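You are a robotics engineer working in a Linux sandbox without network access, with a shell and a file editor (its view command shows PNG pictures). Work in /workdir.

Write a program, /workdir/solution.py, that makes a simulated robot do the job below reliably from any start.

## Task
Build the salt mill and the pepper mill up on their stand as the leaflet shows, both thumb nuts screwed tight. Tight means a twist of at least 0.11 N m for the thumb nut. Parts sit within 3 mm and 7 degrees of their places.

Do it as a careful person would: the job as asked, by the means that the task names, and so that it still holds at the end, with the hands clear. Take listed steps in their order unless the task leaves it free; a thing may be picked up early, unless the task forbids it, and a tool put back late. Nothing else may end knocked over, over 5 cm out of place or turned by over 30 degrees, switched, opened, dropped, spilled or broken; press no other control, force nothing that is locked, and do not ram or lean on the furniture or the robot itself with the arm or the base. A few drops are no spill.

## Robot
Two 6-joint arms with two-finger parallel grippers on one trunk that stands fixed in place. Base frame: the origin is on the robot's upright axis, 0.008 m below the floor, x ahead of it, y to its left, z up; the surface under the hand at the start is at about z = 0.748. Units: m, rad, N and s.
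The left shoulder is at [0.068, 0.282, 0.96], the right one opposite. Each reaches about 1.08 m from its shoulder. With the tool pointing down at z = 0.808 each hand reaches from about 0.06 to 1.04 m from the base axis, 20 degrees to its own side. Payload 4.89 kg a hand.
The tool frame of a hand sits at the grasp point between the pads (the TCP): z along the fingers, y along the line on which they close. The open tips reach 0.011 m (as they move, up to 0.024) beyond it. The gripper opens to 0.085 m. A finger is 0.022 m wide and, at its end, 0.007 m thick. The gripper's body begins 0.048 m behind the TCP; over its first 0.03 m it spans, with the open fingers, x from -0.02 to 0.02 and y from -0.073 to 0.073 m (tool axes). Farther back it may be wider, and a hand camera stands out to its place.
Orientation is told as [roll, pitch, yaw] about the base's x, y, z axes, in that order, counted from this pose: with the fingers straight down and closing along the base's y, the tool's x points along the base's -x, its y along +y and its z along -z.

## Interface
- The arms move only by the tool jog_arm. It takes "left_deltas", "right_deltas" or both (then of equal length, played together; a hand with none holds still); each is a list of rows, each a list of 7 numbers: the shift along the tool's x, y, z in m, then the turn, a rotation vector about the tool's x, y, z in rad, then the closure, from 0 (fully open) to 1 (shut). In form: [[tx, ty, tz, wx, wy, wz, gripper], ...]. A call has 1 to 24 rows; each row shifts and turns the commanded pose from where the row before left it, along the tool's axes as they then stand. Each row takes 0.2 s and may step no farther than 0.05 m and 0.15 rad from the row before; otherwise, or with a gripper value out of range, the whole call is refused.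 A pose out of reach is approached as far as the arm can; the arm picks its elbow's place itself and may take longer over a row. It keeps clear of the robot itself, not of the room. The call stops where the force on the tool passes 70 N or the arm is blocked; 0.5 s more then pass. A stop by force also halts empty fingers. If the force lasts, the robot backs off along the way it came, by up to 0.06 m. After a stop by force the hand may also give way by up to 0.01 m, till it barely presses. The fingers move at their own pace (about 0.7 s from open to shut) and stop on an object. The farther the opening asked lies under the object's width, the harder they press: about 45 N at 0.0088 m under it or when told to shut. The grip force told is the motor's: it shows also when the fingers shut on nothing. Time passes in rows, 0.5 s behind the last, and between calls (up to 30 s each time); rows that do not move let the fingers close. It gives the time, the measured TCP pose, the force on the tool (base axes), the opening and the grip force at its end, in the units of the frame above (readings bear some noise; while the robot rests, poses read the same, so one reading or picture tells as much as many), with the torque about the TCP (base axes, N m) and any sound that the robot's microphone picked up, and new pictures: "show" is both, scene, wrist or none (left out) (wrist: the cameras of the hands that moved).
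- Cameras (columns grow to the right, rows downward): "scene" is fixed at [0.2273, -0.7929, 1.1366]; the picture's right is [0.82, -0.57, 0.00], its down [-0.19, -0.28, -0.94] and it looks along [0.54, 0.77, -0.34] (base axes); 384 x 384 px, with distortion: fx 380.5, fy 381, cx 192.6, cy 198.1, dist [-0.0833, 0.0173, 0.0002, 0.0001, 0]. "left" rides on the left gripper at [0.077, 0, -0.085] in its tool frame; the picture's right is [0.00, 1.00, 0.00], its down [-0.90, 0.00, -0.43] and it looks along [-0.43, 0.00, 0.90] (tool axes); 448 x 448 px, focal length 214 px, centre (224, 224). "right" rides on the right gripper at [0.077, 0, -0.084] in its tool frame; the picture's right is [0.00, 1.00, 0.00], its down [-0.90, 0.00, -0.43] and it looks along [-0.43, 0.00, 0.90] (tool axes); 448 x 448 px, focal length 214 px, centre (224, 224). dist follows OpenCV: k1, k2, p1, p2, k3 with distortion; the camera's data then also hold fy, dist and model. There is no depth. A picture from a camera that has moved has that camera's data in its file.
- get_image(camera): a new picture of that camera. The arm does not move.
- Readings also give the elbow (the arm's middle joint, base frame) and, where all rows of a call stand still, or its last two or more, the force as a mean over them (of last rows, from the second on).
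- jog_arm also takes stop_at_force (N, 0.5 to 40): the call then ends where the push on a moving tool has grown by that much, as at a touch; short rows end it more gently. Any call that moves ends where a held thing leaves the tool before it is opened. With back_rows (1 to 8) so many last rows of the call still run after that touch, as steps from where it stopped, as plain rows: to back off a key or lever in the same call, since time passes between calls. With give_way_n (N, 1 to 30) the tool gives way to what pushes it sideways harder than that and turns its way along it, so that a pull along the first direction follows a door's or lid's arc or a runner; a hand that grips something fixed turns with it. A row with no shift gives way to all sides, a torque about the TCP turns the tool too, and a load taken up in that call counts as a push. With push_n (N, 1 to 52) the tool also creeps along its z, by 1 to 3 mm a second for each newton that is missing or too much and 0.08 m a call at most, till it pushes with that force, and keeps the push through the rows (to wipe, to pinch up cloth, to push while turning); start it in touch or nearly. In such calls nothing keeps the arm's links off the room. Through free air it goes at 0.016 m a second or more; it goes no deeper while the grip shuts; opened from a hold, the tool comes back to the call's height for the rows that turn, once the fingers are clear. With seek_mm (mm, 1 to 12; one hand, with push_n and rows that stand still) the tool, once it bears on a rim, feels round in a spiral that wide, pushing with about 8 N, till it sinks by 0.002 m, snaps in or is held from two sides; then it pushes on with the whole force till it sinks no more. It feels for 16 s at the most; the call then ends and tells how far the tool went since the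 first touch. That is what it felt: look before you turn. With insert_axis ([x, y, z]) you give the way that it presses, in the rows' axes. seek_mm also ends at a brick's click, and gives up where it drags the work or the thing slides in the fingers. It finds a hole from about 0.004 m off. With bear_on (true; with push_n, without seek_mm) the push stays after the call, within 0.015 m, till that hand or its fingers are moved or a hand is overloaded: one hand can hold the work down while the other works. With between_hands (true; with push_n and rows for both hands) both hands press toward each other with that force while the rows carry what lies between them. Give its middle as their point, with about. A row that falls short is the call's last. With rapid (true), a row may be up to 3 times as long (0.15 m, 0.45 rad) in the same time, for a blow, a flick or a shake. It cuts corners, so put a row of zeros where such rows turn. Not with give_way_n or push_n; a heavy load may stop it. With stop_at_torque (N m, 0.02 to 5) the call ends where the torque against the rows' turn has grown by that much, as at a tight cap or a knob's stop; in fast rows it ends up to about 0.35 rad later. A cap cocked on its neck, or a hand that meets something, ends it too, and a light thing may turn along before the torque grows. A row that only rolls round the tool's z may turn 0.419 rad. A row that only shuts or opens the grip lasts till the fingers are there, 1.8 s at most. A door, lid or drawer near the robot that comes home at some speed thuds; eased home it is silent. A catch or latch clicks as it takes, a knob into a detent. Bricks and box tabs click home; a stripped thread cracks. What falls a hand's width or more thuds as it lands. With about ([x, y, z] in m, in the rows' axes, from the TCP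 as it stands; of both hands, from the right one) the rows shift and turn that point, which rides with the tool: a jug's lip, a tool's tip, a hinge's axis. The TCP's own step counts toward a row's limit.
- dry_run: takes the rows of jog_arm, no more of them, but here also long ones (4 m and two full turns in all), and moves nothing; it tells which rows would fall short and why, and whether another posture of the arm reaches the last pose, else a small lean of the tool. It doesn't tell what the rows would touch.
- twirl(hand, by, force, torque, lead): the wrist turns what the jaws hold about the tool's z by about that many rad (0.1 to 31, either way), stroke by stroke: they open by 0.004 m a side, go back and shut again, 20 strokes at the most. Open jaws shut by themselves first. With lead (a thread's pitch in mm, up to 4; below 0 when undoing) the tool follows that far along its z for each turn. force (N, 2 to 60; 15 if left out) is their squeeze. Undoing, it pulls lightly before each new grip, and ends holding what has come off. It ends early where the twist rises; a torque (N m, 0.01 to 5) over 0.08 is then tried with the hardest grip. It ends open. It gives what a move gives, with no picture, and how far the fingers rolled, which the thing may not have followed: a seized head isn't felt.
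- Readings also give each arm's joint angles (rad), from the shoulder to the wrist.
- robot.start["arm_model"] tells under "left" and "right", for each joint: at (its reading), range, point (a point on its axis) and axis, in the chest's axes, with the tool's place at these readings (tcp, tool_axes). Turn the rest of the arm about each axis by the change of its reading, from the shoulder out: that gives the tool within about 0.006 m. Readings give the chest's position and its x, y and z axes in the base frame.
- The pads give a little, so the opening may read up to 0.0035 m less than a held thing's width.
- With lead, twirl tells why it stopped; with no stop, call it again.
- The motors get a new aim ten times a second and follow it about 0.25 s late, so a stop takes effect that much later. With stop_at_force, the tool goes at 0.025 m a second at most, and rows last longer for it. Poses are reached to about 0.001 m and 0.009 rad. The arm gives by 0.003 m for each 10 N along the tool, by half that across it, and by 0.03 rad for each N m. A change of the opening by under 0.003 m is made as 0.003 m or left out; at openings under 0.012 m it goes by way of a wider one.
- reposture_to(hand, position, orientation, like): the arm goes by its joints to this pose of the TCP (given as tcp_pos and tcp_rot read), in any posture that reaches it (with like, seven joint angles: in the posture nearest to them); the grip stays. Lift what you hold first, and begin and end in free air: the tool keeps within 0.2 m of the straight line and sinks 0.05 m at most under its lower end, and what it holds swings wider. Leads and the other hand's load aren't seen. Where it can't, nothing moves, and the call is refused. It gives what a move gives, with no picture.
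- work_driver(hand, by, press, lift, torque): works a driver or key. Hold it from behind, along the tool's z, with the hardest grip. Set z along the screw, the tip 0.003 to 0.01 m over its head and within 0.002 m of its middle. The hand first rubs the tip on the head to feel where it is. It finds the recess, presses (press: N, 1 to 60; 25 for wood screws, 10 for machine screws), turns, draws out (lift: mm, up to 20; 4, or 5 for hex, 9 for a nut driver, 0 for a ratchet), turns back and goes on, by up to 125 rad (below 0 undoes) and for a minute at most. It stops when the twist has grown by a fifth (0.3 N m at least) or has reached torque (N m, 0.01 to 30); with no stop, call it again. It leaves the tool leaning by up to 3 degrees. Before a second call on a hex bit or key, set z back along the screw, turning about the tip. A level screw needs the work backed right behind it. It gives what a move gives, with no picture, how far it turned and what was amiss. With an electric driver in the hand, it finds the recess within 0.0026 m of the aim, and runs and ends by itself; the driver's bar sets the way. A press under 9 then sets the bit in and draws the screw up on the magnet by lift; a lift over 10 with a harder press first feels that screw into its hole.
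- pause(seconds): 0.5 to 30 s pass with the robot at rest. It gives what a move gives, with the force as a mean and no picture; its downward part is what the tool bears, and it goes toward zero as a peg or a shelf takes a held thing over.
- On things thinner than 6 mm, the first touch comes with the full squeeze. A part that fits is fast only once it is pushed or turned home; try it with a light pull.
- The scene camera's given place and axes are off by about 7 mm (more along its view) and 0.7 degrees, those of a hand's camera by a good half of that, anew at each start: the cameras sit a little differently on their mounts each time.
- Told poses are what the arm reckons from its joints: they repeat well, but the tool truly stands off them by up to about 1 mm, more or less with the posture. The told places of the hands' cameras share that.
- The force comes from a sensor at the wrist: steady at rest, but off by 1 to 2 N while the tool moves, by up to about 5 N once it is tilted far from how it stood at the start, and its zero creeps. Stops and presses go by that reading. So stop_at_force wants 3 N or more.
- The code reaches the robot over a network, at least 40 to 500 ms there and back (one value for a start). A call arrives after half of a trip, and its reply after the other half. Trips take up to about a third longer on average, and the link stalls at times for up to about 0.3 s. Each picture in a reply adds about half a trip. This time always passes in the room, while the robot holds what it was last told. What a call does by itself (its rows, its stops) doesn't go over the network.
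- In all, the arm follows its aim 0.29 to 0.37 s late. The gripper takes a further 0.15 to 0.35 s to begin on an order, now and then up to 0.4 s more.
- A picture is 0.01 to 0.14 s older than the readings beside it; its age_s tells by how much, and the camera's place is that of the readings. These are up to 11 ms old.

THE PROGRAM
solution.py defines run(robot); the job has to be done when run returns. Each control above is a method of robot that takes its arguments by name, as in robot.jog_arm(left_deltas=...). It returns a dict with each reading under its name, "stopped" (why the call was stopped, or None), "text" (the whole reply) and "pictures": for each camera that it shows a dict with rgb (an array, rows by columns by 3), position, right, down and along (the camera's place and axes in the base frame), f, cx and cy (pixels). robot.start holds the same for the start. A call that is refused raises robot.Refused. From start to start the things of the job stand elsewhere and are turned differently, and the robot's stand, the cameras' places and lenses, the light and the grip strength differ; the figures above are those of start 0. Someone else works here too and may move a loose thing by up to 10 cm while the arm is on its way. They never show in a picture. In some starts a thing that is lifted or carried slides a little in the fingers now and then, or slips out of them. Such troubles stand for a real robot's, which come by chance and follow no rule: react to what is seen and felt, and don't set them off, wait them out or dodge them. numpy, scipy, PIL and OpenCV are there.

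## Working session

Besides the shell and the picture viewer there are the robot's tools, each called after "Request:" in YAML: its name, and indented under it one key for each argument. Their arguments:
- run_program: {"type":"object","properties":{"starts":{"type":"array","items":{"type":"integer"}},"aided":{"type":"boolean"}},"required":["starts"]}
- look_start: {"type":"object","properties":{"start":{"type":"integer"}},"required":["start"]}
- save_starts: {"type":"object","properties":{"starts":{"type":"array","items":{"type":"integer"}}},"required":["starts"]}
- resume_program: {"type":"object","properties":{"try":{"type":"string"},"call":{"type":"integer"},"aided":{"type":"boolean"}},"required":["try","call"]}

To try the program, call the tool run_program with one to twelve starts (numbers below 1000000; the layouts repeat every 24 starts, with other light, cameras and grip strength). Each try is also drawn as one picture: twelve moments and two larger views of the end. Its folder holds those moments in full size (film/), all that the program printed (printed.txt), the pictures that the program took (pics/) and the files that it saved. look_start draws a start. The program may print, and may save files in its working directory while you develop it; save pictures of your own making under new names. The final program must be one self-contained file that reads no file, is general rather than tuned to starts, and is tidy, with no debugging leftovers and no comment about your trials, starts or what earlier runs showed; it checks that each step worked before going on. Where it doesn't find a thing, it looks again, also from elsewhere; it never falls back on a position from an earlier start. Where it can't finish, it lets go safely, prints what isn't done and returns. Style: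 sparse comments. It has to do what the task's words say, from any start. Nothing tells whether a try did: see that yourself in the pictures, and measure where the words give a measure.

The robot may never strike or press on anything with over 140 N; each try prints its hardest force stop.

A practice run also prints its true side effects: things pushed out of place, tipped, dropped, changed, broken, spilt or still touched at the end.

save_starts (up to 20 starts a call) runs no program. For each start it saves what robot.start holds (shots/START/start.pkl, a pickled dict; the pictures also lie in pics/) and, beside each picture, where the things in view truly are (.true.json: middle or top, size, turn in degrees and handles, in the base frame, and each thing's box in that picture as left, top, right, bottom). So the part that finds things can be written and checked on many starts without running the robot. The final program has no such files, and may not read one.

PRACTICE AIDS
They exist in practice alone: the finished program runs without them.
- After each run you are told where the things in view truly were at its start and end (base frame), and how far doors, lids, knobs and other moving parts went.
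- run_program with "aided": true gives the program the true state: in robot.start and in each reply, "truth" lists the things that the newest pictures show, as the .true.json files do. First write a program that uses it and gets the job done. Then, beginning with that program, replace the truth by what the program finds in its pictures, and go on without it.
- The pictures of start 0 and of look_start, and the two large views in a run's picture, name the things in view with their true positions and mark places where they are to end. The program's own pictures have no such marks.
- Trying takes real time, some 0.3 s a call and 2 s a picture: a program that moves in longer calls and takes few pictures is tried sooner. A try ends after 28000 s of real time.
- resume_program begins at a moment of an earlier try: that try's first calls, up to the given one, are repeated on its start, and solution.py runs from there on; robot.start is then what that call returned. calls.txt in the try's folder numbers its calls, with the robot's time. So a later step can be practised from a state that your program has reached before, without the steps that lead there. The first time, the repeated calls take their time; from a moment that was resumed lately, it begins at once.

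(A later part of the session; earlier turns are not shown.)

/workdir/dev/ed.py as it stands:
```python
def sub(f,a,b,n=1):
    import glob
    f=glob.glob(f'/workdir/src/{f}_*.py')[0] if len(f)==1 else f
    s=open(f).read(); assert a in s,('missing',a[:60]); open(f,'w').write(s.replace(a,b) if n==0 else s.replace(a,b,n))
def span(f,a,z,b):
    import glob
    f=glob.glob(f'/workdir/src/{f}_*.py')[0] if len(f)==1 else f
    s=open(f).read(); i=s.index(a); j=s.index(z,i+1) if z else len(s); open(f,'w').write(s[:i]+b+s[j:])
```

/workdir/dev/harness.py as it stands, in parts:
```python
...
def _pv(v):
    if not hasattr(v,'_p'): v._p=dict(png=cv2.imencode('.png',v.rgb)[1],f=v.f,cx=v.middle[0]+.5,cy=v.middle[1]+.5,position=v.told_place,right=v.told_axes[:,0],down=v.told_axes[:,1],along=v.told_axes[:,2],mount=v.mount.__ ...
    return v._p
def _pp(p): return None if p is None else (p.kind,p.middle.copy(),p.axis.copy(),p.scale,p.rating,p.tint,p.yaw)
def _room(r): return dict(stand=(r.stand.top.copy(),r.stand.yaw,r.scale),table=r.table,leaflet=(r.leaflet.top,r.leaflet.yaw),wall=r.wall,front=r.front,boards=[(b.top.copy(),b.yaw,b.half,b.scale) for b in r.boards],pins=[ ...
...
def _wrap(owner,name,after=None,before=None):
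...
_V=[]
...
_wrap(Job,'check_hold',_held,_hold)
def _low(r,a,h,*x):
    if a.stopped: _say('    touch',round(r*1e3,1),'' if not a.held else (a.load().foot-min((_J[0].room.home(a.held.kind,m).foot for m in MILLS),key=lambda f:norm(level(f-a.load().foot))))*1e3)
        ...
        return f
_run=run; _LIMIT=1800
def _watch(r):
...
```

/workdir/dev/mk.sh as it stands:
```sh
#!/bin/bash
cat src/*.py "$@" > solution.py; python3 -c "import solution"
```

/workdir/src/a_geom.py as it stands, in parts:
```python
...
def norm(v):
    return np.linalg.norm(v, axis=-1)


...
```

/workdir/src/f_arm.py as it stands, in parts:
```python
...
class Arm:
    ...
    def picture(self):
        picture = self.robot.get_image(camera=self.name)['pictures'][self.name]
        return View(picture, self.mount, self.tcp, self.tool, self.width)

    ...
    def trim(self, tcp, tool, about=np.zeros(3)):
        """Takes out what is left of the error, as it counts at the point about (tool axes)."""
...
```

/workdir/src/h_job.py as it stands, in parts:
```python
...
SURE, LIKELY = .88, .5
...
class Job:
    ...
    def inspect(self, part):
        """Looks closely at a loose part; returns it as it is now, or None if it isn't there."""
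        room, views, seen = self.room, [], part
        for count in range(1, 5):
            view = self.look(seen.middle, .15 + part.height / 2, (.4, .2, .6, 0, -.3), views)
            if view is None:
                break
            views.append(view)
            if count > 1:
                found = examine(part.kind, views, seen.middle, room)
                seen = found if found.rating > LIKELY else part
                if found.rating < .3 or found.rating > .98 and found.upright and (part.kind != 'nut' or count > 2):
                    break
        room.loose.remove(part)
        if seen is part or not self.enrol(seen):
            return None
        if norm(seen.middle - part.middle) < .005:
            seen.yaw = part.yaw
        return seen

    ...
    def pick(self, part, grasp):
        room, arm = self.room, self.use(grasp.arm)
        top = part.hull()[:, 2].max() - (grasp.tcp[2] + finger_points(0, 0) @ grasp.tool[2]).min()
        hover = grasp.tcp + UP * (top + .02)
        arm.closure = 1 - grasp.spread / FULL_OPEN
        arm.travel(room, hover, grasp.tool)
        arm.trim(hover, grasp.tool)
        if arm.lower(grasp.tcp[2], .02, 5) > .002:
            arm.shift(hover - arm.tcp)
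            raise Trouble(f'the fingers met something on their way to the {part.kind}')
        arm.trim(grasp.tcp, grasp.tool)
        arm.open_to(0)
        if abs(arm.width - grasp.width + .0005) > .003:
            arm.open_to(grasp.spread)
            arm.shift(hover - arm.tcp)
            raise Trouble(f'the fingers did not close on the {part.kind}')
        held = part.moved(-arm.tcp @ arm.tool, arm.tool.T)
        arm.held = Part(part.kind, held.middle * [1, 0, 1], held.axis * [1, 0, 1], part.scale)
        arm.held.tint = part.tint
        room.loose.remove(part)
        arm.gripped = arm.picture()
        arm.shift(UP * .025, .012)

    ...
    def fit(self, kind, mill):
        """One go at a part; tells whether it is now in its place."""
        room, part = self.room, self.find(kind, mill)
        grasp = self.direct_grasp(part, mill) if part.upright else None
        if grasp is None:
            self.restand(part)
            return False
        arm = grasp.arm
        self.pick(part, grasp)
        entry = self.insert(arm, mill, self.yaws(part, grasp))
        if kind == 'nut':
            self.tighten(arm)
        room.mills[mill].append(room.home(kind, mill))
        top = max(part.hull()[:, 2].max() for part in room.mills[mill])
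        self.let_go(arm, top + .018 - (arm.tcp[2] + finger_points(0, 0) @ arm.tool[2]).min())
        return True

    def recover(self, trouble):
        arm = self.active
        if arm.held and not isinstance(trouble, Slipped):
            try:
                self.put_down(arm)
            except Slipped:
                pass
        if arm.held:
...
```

```bash
cd /workdir; cat dev/common.py dev/mock.py dev/load.py; ls runs data
```

```text
import sys,time,os; sys.path.insert(0,'dev')
from load import *
exec(''.join(open(f).read() for f in sorted(glob.glob('src/*.py'))))
CAL=pickle.load(open('data/cal1.pk','rb'))
np.set_printoptions(precision=2)
def kind_of(n):
    for k in ('guide','ring','shaft','spring','bush','body','head','nut'):
        if k in n.split(): return k
def setup(s):
    d=load(s); M={h:Mount() for h in HANDS}
    for h in HANDS: M[h].shift,M[h].twist,M[h].grey=CAL[s][0][h]
    mk=lambda c:View(c,M[c['hand']],*c['tcp'],c['width'])
    return d,mk,Stand(*CAL[s][1])
def crop(v,p,r,parts=(),size=200,text=''):
    uv=v.project(p); r=r*v.f/norm(p-v.place)+6; k=size/2/r
    A=np.array([[k,0,size/2-uv[0]*k],[0,k,size/2-uv[1]*k]])
    im=cv2.warpAffine(np.ascontiguousarray(v.rgb[:,:,::-1]),A,(size,size),flags=cv2.INTER_CUBIC); im=(255*(im/255.)**.7).astype(np.uint8)
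    for q in parts:
        for x in v.project(q.outline(v.place)[0]): cv2.circle(im,tuple(np.round(A@np.r_[x,1]).astype(int)),0,(0,255,0))
    im=im[::-1,::-1].copy(); cv2.putText(im,text,(2,10),0,.4,(0,255,255)); return im
def sheet(ims,n=9,f='m.png'):
    ims=list(ims)
    while len(ims)%n: ims.append(ims[0]*0)
    cv2.imwrite(f,np.vstack([np.hstack(ims[i:i+n]) for i in range(0,len(ims),n)]))
class TRoom:
    def __init__(s,V,st):
        s.stand=st; s.scale=st.scale; s.table=st.top[2]-STAND_TOP*st.scale; s.boards=spot_boards(V,s.table,s.scale)
    def ground(s,xy):
        P=np.c_[xy,np.full(len(xy),s.table)]
        for b in s.boards+[s.stand]: P[b.distance(P)<0,2]=b.top[2]
        return P
    def patch(s,spot,span,step):
        o=np.arange(-span+step/2,span,step); return s.ground(spot[:2]+np.array(np.meshgrid(o,o)).reshape(2,-1).T)
exec(open('dev/common.py').read())
class Mock:
    class Refused(Exception): pass
    def __init__(s,start):
        s.start=start; s.p={h:np.array(start[h+'_tcp_pos']) for h in HANDS}; s.R={h:aimed(0) for h in HANDS}; s.w={h:.0853 for h in HANDS}; s.t=0; s.hold=0
    def jog_arm(s,**k):
        h='left' if 'left_deltas' in k else 'right'; a=job.arms[HANDS.index(h)]; rows=k[h+'_deltas']; assert 0<len(rows)<=24
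        for r in rows:
            assert norm(np.array(r[:3]))<=.05 and norm(np.array(r[3:6]))<=.15 and 0<=r[6]<=1,r
            s.p[h]=s.p[h]+s.R[h]@r[:3]; s.R[h]=s.R[h]@turn(r[3:6]); s.t+=max(.2,norm(np.array(r[:3]))/.025*('stop_at_force' in k))
            if not a.reaches(s.p[h][None],s.R[h][None])[0]: 
                e=a.links(s.p[h][None],s.R[h][None])[0][0,3]-a.shoulder; s.bad=getattr(s,'bad',set())|{(round(float(norm(e)),2),round(float(a.rolls(s.p[h],s.R[h])))//3)}
        s.w[h]=.0853*(1-r[6]) if r[6]<1 else s.hold; s.t+=.9
        return {h+'_tcp_pos':s.p[h],h+'_tcp_rot':Rotation.from_matrix(s.R[h]@TOOL_DOWN).as_euler('xyz'),h+'_width':s.w[h],h+'_joint angles':[-a.side*a.rolls(s.p[h],s.R[h])],'stopped':None}
def pic(a):
    ax=a.tool@np.array([[0,1,0],[-.9,0,-.43],[-.43,0,.9]]).T
    return View(dict(rgb=np.zeros((448,448,3),np.uint8),f=213.5,cx=224,cy=224,position=a.tcp+a.tool@LENS,right=ax[:,0],down=ax[:,1],along=ax[:,2]),a.mount,a.tcp,a.tool,a.width)
Arm.picture=pic
_ex=examine; _pick=Job.pick
def pick(j,p,g): j.robot.hold=g.width; out.append(f"{p.kind[:3]}{'' if p.upright else round(np.degrees(np.arccos(p.axis[2])))}{g.arm.name[0].upper()}{g.lean:g}"); _pick(j,p,g)
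Job.pick=pick; Job.tighten=lambda j,a:None; Job.survey=lambda j:None; Job.check_hold=lambda *a:None
def fake(kind,views,spot,room,*a):
    p=min([p for p in room.loose if p.kind==kind],key=lambda p:norm(p.middle-spot)); q=Part(kind,p.middle,p.axis,p.scale); q.tint=p.tint; q.rating=1
    if p.rating==0:
        q.axis=UP if q.axis[2]>.8 else unit(level(q.axis)); q.middle[2]=room.table+q.shape.rest_height(q.axis)*q.scale
    return q
for s in map(int,sys.argv[1:]):
    f=f'data/room{s}.pk'; examine=_ex
    if not os.path.exists(f):
        d,mk,st=setup(s); V=[mk(c) for c in d['survey']]; room=Room(V,st); room.boards=spot_boards(V,room.table,room.scale)
        for k in ('ring','body','head','guide','bush','shaft','nut','spring'): room.loose+=[p for p in room.candidates(k,V,room.tiles(st.top,.66,.04),5) if not room.taken(p)][:2]
        pickle.dump((room,{k:v for k,v in d['start'].items() if k!='pictures'}),open(f,'wb'))
    room,start=pickle.load(open(f,'rb')); job=Job(Mock(start)); job.room=room; job.active=job.arms[0]; out=[]; t0=time.time()
    for p in room.loose:
        if p.kind=='shaft': p.yaw=.3
        if p.kind=='nut' and s in(15,22): p.axis=-UP
    align_to_fingers=lambda v:0; T=room.tiles(room.stand.top,.53,.04); n=len(job.scan(T[abs((T-room.stand.top)@room.front)<.3],job.first_look()))
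    examine=fake
    try: job.build()
    except Trouble as e: print('FAIL',e)
    print(s,n,round(job.robot.t),round(time.time()-t0),max(getattr(job.robot,'bad',[0])),' '.join(out),flush=True)
import pickle,glob,numpy as np
np.set_printoptions(suppress=True,precision=4,linewidth=160)
STARTS=sorted(int(f[6:-4]) for f in glob.glob('data/s*.pkl'))
def load(s):
    d=pickle.load(open(f'data/s{s}.pkl','rb'))
    T=dict(d['truth'])
    for c in d['calib']+d.get('close',[]):
        for t in c['truth']:
            n=sum(k[0]==t['name'] for k in T)
            if n<(2 if t['name'] in('thumb nut','coil spring','red bush','black shaft guide') else 1): T[(t['name'],tuple(t['centre']))]=t
    d['T']=list(T.values()); return d
data:
cal0.pk
cal1.pk
room0.pk
room1.pk
room10.pk
room11.pk
room12.pk
room15.pk
room16.pk
room19.pk
room22.pk
room3.pk
room9.pk
s0.pkl
s1.pkl
s10.pkl
s11.pkl
s12.pkl
s15.pkl
s16.pkl
s19.pkl
s21.pkl
s22.pkl
s3.pkl
s9.pkl
search0.pk
search1.pk

runs:
002_start1
004_start0
005_start0
006_start0
007_start0
008_start14
009_start0
009_start3
010_start0
010_start1
010_start10
010_start11
010_start12
010_start15
010_start16
010_start19
010_start21
010_start22
010_start3
010_start9
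011_start22
012_start22
013_start22
014_start22
015_start22
```

```bash
cd /workdir && cat runs/015_start22/log.txt | cut -c1-170; head -30 runs/015_start22/calls.txt | cut -c1-200
```

```text
84   cand ring 24 [((709, -277), 0.95), ((824, 178), 0.92), ((767, 16), 0.45), ((559, -352), 0.36), ((847, -39), 0.29)]
84   cand body 24 [((813, -445), 1.01), ((984, 280), 0.91), ((663, -449), 0.27), ((678, 294), 0.22), ((990, 194), 0.21)]
84   cand head 24 [((663, -450), 0.87), ((677, 294), 0.87), ((748, 277), 0.33), ((834, 21), 0.21), ((988, 246), 0.15)]
84   cand guide 24 [((738, 274), 1.04), ((555, -354), 0.89), ((767, 16), 0.24), ((698, -35), 0.21), ((849, -37), 0.1)]
84   cand bush 24 [((863, 344), 1.02), ((543, -15), 1.01), ((757, 204), 0.21), ((695, -438), 0.11), ((857, -13), 0.05)]
84   cand shaft 24 [((889, 143), 0.99), ((767, -320), 0.78), ((838, -3), 0.39), ((801, 11), 0.32), ((879, -93), 0.24)]
84   cand nut 24 [((905, 298), 0.94), ((815, -213), 0.89), ((766, -320), 0.73), ((755, 202), 0.49), ((765, 22), 0.43)]
84   cand spring 24 [((756, 203), 0.95), ((713, -167), 0.71), ((765, -320), 0.56), ((763, 21), 0.54), ((849, -34), 0.47)]
108   examine 2 head[ 663.7 -450.5  760.5] tilt0 r0.96 b0.72 | pale  err[-0.3 -0.5 -0.5] tilt0
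112   examine 3 head[ 663.7 -450.3  760.5] tilt0 r0.98 b0.61 | pale  err[-0.3 -0.3 -0.5] tilt0
115   examine 4 head[ 663.7 -450.3  760.5] tilt0 r0.94 b0.72 | pale  err[-0.3 -0.3 -0.5] tilt0
123   examine 2 head[677.4 294.6 760.5] tilt0 r0.80 b-0.29 | dark  err[ 0.4 -0.4 -0.5] tilt0
126   examine 3 head[677.3 294.6 760.5] tilt0 r0.77 b-0.33 | dark  err[ 0.3 -0.4 -0.5] tilt0
134   examine 4 head[677.4 294.4 760.5] tilt0 r0.81 b-0.42 | dark  err[ 0.4 -0.6 -0.5] tilt0
141   examine 2 shaft[ 768.2 -320.7  825. ] tilt0 r1.05 b-0.37 | grey  err[ 0.2 -0.7 -0. ] tilt0
146   examine 2 spring[ 713.2 -168.   754.2] tilt0 r1.18 b0.08 | coil  err[0.2 0.  0.2] tilt0
146 survey [794.3 -51.1 764.3] 146.7 1.051 2 16 [136.4 -40.1 -21.2] 0.21
146 FIT shaft salt call 80
153   examine 2 shaft[890. 144. 825.] tilt0 r0.98 b0.54 | white err[ 1. -0. -0.] tilt0
157   examine 3 shaft[889.8 143.9 825. ] tilt0 r0.95 b0.59 | white err[ 0.8 -0.1 -0. ] tilt0
161   examine 4 shaft[889.6 144.  825. ] tilt0 r0.97 b0.65 | white err[ 0.6  0.  -0. ] tilt0
161   pick left lean 0.2 tilt 0.2 merit 2.11 held [ 9.8 -0.  57.7]
172   gripped w 0.0
179   hold shaft[837.5 -79.8 844.2] tilt0 r0.00 b0.00 | white err[0.5 0.2 0.2] tilt0
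183     touch 4.2 [-0.1 -0.1  0.2]
183   seated [-0.1 -0.1  0.2] [-0.1, 0.8, -0.1]
185 FIT shaft pepper call 102
190   examine 2 shaft[ 768.4 -321.   825. ] tilt0 r1.03 b-0.34 | grey  err[ 0.4 -1.  -0. ] tilt0
190   pick right lean 0 tilt 0.0 merit 2.0 held [ 0. -0. 59.]
211   gripped w 0.0
215   hold shaft[751.3 -23.4 844.3] tilt0 r0.00 b0.00 | grey  err[ 0.3 -0.4  0.3] tilt0
218     touch 4.2 [ 0.4 -0.2  0.2]
218   seated [ 0.4 -0.2  0.2] [-0.1, 0.0, -0.1]
221 FIT ring salt call 123
228   examine 2 ring[ 709.6 -277.5  765.1] tilt0 r0.90 b0.80 | white err[-0.4 -0.5  0.1] tilt0
231   examine 3 ring[ 709.8 -277.6  765.1] tilt0 r0.90 b0.83 | white err[-0.2 -0.6  0.1] tilt0
240   examine 4 ring[ 709.9 -277.6  765.1] tilt0 r0.89 b0.84 | white err[-0.1 -0.6  0.1] tilt0
240   pick right lean 0.62 tilt 0.62 merit 0.83 held [ 5.9  0.  20.7]
251   gripped w -0.2
263   hold ring[837.5 -80.1 916.3] tilt0 r0.00 b0.00 | white err[ 0.5 -0.1  0.3] tilt0
273     touch 3.9 [ 0.3 -0.6 -0.1]
273   seated [ 0.3 -0.6 -0.1] [-0.2, -0.8, 1.3]
276 FIT ring pepper call 151
282   examine 2 ring[823.6 178.4 765.1] tilt0 r0.81 b-0.09 | grey  err[-0.4 -0.6  0.1] tilt0
286   examine 3 ring[823.9 178.5 765.1] tilt0 r0.81 b-0.09 | grey  err[-0.1 -0.5  0.1] tilt0
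292   examine 4 ring[823.9 178.3 765.1] tilt0 r0.80 b-0.08 | grey  err[-0.1 -0.7  0.1] tilt0
292   pick right lean 0.62 tilt 0.62 merit 0.74 held [ 5.9  0.  20.7]
301   gripped w -0.9
305   hold ring[750.8 -22.6 917.3] tilt0 r0.00 b0.00 | grey  err[-0.2  0.4 -0.7] tilt0
316     touch 4.0 [ 0.3 -0.4 -0. ]
316   seated [ 0.3 -0.4 -0. ] [-1.2, -0.5, -0.6]
319 FIT spring salt call 172
326   examine 2 spring[ 712.8 -167.6  754.2] tilt0 r1.03 b0.31 | coil  err[-0.2  0.4  0.2] tilt0
326   pick right lean 0.45 tilt 0.45 merit 1.31 held [ 4.3  0.  19.7]
335   gripped w 0.8
339   hold spring[837.8 -79.4 917.9] tilt0 r0.00 b0.00 | coil  err[-0.2 -0.4 -0.1] tilt0
342     touch 99.8 [  0.8   0.4 106.8]
345     touch 99.8 [  1.    0.3 106.8]
355     touch 4.3 [-0.  -1.2  0.3]
355   seated [-0.  -1.2  0.3] [0.4, -0.7, 0.7]
358 FIT spring pepper call 196
365   examine 2 spring[756.3 203.5 766.1] tilt0 r1.23 b0.42 | coil  err[ 0.3 -0.5  0.1] tilt0
365   pick right lean 0.45 tilt 0.45 merit 1.31 held [ 4.3  0.  19.7]
373   gripped w 1.2
377   hold spring[750.4 -21.9 918. ] tilt0 r0.00 b0.00 | coil  err[-0.6  0.1  0. ] tilt0
388     touch 4.1 [1.2 0.  0.1]
388   seated [1.2 0.  0.1] [-1.5, -0.1, -0.9]
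391 FIT bush salt call 214
397   examine 2 bush[543.4 -16.  748.6] tilt0 r1.03 b0.10 | red b err[-0.6 -0.  -0.4] tilt0
397   pick right lean 0.4 tilt 0.4 merit 0.14 held [ 6.1  0.  23.4]
405   gripped w 0.1
415   hold bush[838.3 -79.4 911.8] tilt0 r0.00 b0.00 | red b err[-0.7 -0.4 -0.2] tilt0
424     touch 4.4 [1.1 0.7 0.4]
424   seated [1.1 0.7 0.4] [-0.3, -1.1, 0.4]
427 FIT bush pepper call 234
438   examine 2 bush[863.6 345.2 748.6] tilt0 r1.03 b-0.26 | red b err[ 0.6  0.2 -0.4] tilt0
438   pick left lean 0.4 tilt 0.4 merit 0.14 held [ 6.1 -0.  23.4]
448   gripped w -0.3
455   hold bush[751.  -23.2 913.4] tilt0 r0.00 b0.00 | red b err[ 0.  -0.2 -0.6] tilt0
464     touch 4.1 [ 1.3 -0.   0.1]
464   seated [ 1.3 -0.   0.1] [0.3, 0.0, 1.3]
467 FIT body salt call 256
473   examine 2 body[984.3 280.3 787.3] tilt0 r0.93 b0.31 | pale  err[0.3 0.3 0.3] tilt0
476   examine 3 body[984.3 280.3 787.3] tilt0 r0.90 b0.21 | pale  err[0.3 0.3 0.3] tilt0
479   examine 4 body[984.4 280.3 787.3] tilt0 r0.92 b0.19 | pale  err[0.4 0.3 0.3] tilt0
479   pick left lean 0.4 tilt 0.4 merit 1.07 held [13.7  0.  46. ]
489   gripped w -0.7
496   hold body[837.  -78.  950.9] tilt0 r0.00 b0.00 | pale  err[-0.  -0.  -0.1] tilt0
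509     touch 4.1 [ 0.4 -0.1  0.1]
509   seated [ 0.4 -0.1  0.1] [-0.2, 1.0, -0.1]
512 FIT body pepper call 283
523   examine 2 body[ 813.7 -445.6  787.3] tilt0 r0.86 b-0.63 | dark  err[-0.3 -0.6  0.3] tilt0
529   examine 3 body[ 813.9 -445.3  787.3] tilt0 r0.90 b-0.65 | dark  err[-0.1 -0.3  0.3] tilt0
533   examine 4 body[ 814.2 -445.3  787.3] tilt0 r0.93 b-0.68 | dark  err[ 0.2 -0.3  0.3] tilt0
533   pick right lean 0 tilt 0.0 merit 1.37 held [ 0.  -0.  51.8]
542   gripped w 0.1
547   hold body[751.  -23.2 951.2] tilt0 r0.00 b0.00 | dark  err[-0.  -0.2  0.2] tilt0
557     touch 4.2 [-0.2 -0.5  0.2]
557   seated [-0.2 -0.5  0.2] [0.1, -0.3, -0.4]
560 FIT guide salt call 305
567   examine 2 guide[738.3 274.3 762.5] tilt0 r0.78 b-0.43 | black err[-0.7  0.3 -0.5] tilt0
571   examine 3 guide[738.6 274.4 762.5] tilt0 r0.82 b-0.57 | black err[-0.4  0.4 -0.5] tilt0
583   examine 4 guide[738.9 274.4 762.5] tilt0 r0.83 b-0.47 | black err[-0.1  0.4 -0.5] tilt0
583   pick left lean 0.2 tilt 0.2 merit 0.34 held [ 6.2  0.  23.4]
592   gripped w -0.7
597   hold guide[838.  -79.6 914.1] tilt0 r0.00 b0.00 | black err[-0.   0.4  0.1] tilt0
603     touch 3.3 [ 0.2  0.4 -0.7]
603   seated [ 0.2  0.4 -0.7] [-0.6, 0.4, -0.1]
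606 FIT guide pepper call 329
614   examine 2 guide[ 556.9 -355.5  762.5] tilt0 r0.98 b-0.41 | black err[-0.1 -0.5 -0.5] tilt0
614   pick right lean 0 tilt 0.0 merit 0.69 held [-0.   0.  22.2]
627   gripped w -0.4
633   hold guide[751.5 -22.4 914.5] tilt0 r0.00 b0.00 | black err[ 0.5  0.6 -0.5] tilt0
640     touch 3.4 [ 0.9 -0.3 -0.6]
640   seated [ 0.9 -0.3 -0.6] [0.0, -0.2, -1.3]
643 FIT head salt call 348
650   examine 2 head[ 663.6 -450.3  760.5] tilt0 r0.98 b0.70 | pale  err[-0.4 -0.3 -0.5] tilt0
650   pick right lean 0 tilt 0.0 merit 1.83 held [0.  0.  7.1]
660   gripped w 1.5
664   hold head[838.  -79.6 924.5] tilt0 r0.00 b0.00 | pale  err[-0.   0.4 -0.5] tilt1
671     touch 4.0 [ 0.8 -0.2  0. ]
671   seated [ 0.8 -0.2  0. ] [0.0, -0.1, -0.3]
674 FIT head pepper call 365
681   examine 2 head[676.9 294.5 760.5] tilt0 r0.80 b-0.34 | dark  err[-0.1 -0.5 -0.5] tilt0
684   examine 3 head[677.  294.4 760.5] tilt0 r0.79 b-0.40 | dark  err[ 0.  -0.6 -0.5] tilt0
687   examine 4 head[677.1 294.4 760.5] tilt0 r0.79 b-0.42 | dark  err[ 0.1 -0.6 -0.5] tilt0
687   pick left lean 0 tilt 0.0 merit 1.62 held [-0.   0.   7.1]
704   gripped w 0.8
708   hold head[751.1 -22.4 924.7] tilt0 r0.00 b0.00 | dark  err[ 0.1  0.6 -0.3] tilt0
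715     touch 4.1 [ 0.9 -0.1  0.1]
715   seated [ 0.9 -0.1  0.1] [-0.7, -0.2, 0.0]
718 FIT nut salt call 388
723   examine 2 nut[ 816.7 -213.4  752.3] tilt0 r1.11 b0.60 | thumb err[ 0.7 -0.4 -0.7] tilt0
732   examine 3 nut[ 816.4 -213.5  752.3] tilt0 r1.02 b0.57 | thumb err[ 0.4 -0.5 -0.7] tilt0
732   pick right lean 0.0 tilt 0.0 merit 1.0 held [ 3.   0.  17.4]
753   gripped w -0.4
753   put_down
760     touch 2.7 [-206.1   21.3 -145.9]
763 FIT nut salt call 411
769   examine 2 nut[544.5  -1.2 752.3] tilt0 r1.08 b0.77 | thumb err[-0.5 -0.2 -0.7] tilt0
775   examine 3 nut[544.3  -1.2 752.3] tilt0 r1.05 b0.67 | thumb err[-0.7 -0.2 -0.7] tilt0
775   pick right lean 0 tilt 0.0 merit 1.27 held [ 0.   0.  18.6]
784   gripped w -0.4
789   hold nut[837.5 -79.1 916.1] tilt0 r0.00 b0.00 | thumb err[ 1.5 -0.1  6.1] tilt1
791     touch 4.9 [ 0.2  0.9 13. ]
794     touch 4.7 [ 1.  -0.4 12.8]
798     touch 4.6 [-0.7 -0.3 12.7]
802     touch 4.9 [ 0.4  1.  13. ]
807     touch 4.7 [ 0.  -1.5 12.8]
811     touch 4.6 [ 2.  -0.5 12.7]
817     touch 4.8 [-2.2 -0.6 12.9]
822     touch 4.6 [ 1.3  1.8 12.7]
826     touch 4.6 [-1.6 -1.8 12.7]
831     touch 4.6 [ 1.3 -0.7 12.7]
836     touch 4.6 [-0.2  1.4 12.7]
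842     touch 4.6 [-0.3  2.2 12.7]
848     touch 4.5 [ 0.1 -2.2 12.6]
851 PRINT salt nut: the nut did not go on
851   put_down
859     touch 9.8 [-206.7   21.4 -138.8]
861 FIT nut salt call 484
867   examine 2 nut[542.7  -1.8 752.3] tilt0 r1.03 b0.61 | thumb err[-0.3 -0.8 -0.7] tilt0
871   examine 3 nut[543.   -1.8 752.3] tilt0 r1.06 b0.62 | thumb err[-0.  -0.8 -0.7] tilt0
871   pick right lean 0 tilt 0.0 merit 1.26 held [ 0.   0.  18.6]
879   gripped w -0.0
883   hold nut[838.1 -79.2 915.8] tilt1 r0.00 b0.00 | thumb err[ 0.1 -0.2 -0.2] tilt1
887     touch 4.4 [0.1 0.5 6.2]
887   seated [0.1 0.5 6.2] [-0.2, -1.0, -0.4]
952   twirl 20.001 None [0.8368, -0.0797, 0.92]
1013   twirl 16.93 None [0.8365, -0.0793, 0.9178]
1038   twirl 2.356 the twist at the wrist rose to the torque asked for [0.8368, -0.0788, 0.9179]
1041 FIT nut pepper call 505
1052   examine 2 nut[906.  299.  752.3] tilt0 r1.13 b0.45 | thumb err[ 1.   0.  -0.7] tilt0
1058   examine 3 nut[906.  298.8 752.3] tilt0 r1.11 b0.48 | thumb err[ 1.  -0.2 -0.7] tilt0
1058   pick left lean 0 tilt 0.0 merit 1.26 held [ 0.   0.  18.6]
1068   gripped w -0.4
1074   hold nut[750.4 -22.4 915.8] tilt0 r0.00 b0.00 | thumb err[ 0.4 -0.4 -0.2] tilt0
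1077     touch 4.0 [-0.1 -0.1  5.8]
1077   seated [-0.1 -0.1  5.8] [0.1, -1.0, -0.2]
1138   twirl 16.406 None [0.7511, -0.0221, 0.921]
1199   twirl 15.708 None [0.7517, -0.0227, 0.9188]
1199 PRINT Traceback (most recent call last):
  File "solution.py", line 1586, in run
    try: _run(r)
         ~~~~^^^
  File "solution.py", line 1508, in run
    job.build()
    ~~~~~~~~~^^
  File "solution.py", line 1495, in build
    if self.fit(kind, mill):
       ~~~~~~~~^^^^^^^^^^^^
  File "solution.py", line 1538, in g
    r=f(*a,**k)
  File "solution.py", line 1471, in fit
    self.tighten(arm)
    ~~~~~~~~~~~~^^^^^
  File "solution.py", line 1455, in tighten
    arm.read(self.robot.twirl(hand=arm.name, by=20, force=15, torque=TORQUE, lead=LEAD))
             ~~~~~~~~~~~~~~~~^^^^^^^^^^^^^^^^^^^^^^^^^^^^^^^^^^^^^^^^^^^^^^^^^^^^^^^^^^
  File "solution.py", line 1569, in f
    if time.time()-s.t0>_LIMIT: raise TimeoutError('wall')
                                ^^^^^^^^^^^^^^^^^^^^^^^^^^
TimeoutError: wall

1199 cpu 55
1 1.1 s jog_arm
2 2.2 s jog_arm
3 4.9 s jog_arm
4 7.4 s jog_arm
5 9.5 s jog_arm
6 9.6 s get_image
7 11.5 s jog_arm
8 11.6 s get_image
9 13.2 s jog_arm
10 13.3 s get_image
11 15.0 s jog_arm
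12 15.1 s get_image
13 16.7 s jog_arm
14 16.8 s get_image
15 18.6 s jog_arm
16 18.7 s get_image
17 20.4 s jog_arm
18 20.5 s get_image
19 23.3 s jog_arm
20 25.8 s jog_arm
21 25.9 s get_image
22 27.6 s jog_arm
23 27.7 s get_image
24 29.3 s jog_arm
25 29.4 s get_image
26 31.2 s jog_arm
27 31.3 s get_image
28 32.8 s jog_arm
29 32.9 s get_image
30 34.7 s jog_arm
```

```bash
cd /workdir && for d in runs/009* runs/010* runs/011* runs/012* runs/013* runs/015*; do echo $d $(wc -l < $d/calls.txt) $(tail -1 $d/calls.txt | cut -c1-20) $(ls $d/pics | grep -c png) $(find $d -type f -printf '%TH:%TM:%.2TS\n' | sort | sed -n '1p;$p' | tr '\n' ' '); done; df -h /workdir | tail -1; du -sh runs data
```

```text
runs/009_start0 27 27 77.3 s jog_arm 33 00:00:00 02:48:40
runs/009_start3 27 27 81.6 s jog_arm 33 00:00:00 02:48:41
runs/010_start0 119 119 246.3 s jog_arm 63 00:00:00 02:52:01
runs/010_start1 119 119 242.0 s jog_arm 63 00:00:00 02:51:45
runs/010_start10 119 119 216.7 s jog_arm 63 00:00:00 02:51:23
runs/010_start11 125 125 219.6 s jog_arm 65 00:00:00 02:51:56
runs/010_start12 125 125 272.5 s jog_arm 65 00:00:00 02:51:51
runs/010_start15 125 125 236.3 s jog_arm 65 00:00:00 02:52:05
runs/010_start16 125 125 227.2 s jog_arm 65 00:00:00 02:51:30
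runs/010_start19 125 125 249.1 s jog_arm 65 00:00:00 02:52:11
runs/010_start21 131 131 242.0 s jog_arm 67 00:00:00 02:51:52
runs/010_start22 131 131 237.6 s jog_arm 67 00:00:00 02:51:46
runs/010_start3 119 119 262.5 s jog_arm 63 00:00:00 02:51:44
runs/010_start9 131 131 235.6 s jog_arm 67 00:00:00 02:52:00
runs/011_start22 102 102 180.3 s get_imag 44 00:00:00 03:03:51
runs/012_start22 128 128 372.4 s get_imag 16 00:00:00 03:12:32
runs/013_start22 114 114 204.6 s jog_arm 4 00:00:00 03:21:04
runs/015_start22 527 527 1198.7 s twirl 128 00:00:00 11:58:53
/dev/vda        252G  2.8G   79G   4% /
942M	runs
461M	data
```

```bash
cd /workdir && export OMP_NUM_THREADS=1 && PYTHONPATH=dev python3 - <<'E'
from ed import *
sub('h',"""                seen = found if found.rating > LIKELY else part
                if found.rating < .3 or found.rating > .98 and found.upright and (part.kind != 'nut' or count > 2):
                    break
""","""                steady = found.upright and seen.upright and norm(found.middle - seen.middle) < .0012
                seen = found if found.rating > LIKELY else part
                if found.rating < .3 or found.rating > .75 and steady and (part.kind != 'nut' or count > 2):
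                    break
""")
sub('h',"""        arm.trim(hover, grasp.tool)
""","""        arm.trim(hover, grasp.tool)
        self.check_before(arm, part)
""")
sub('h',"""@ arm.tool[2]).min())
        return True
""","""@ arm.tool[2]).min())
        self.check_after(arm, room.mills[mill][-1])
        return True

    def check_before(self, arm, part):
        arm.picture()

    def check_after(self, arm, part):
        arm.picture()
""")
sub('dev/harness.py',"_LIMIT=1800","_LIMIT=4200")
sub('dev/harness.py',"def _low(","""_wrap(Job,'check_before',lambda r,j,a,p:_REC.append(('before',_pp(p),[_pv(v) for v in _V[-5:]],None,_room(j.room))))
_wrap(Job,'check_after',lambda r,j,a,p:_REC.append(('after',_pp(p),[_pv(v) for v in _V[-1:]],None,_room(j.room))))
def _low(""")
E
dev/mk.sh dev/harness.py && time python3 dev/mock.py 3 16
```

```text
3 23 822 23 (0.81, 0) shaL0 shaR0 rinR0.62 rinR0.62 sprR0.45 sprR0.45 busR0.4 busR0.4 bod90L1.7 bod90L-0.8 bodL0 bodR0.2 gui31R0 guiR0 guiL0 hea17R0 heaR0 heaR0 nutR0 nut180R2.2 nut90R-1.2 nutR0
16 23 800 20 (0.81, 0) shaL0 shaR0 rinR0.62 rinR0.62 sprR0.45 spr90R0.6 sprR0.45 busR0.4 busR0.4 bod90R0.95 bodR0 bod90R1.7 bod90R-0.8 bodR0 guiL0 guiL0 heaR0 heaL0 nutR0 nutL0 nutL0
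real	0m42.762s
user	0m41.935s
sys	0m0.820s
```

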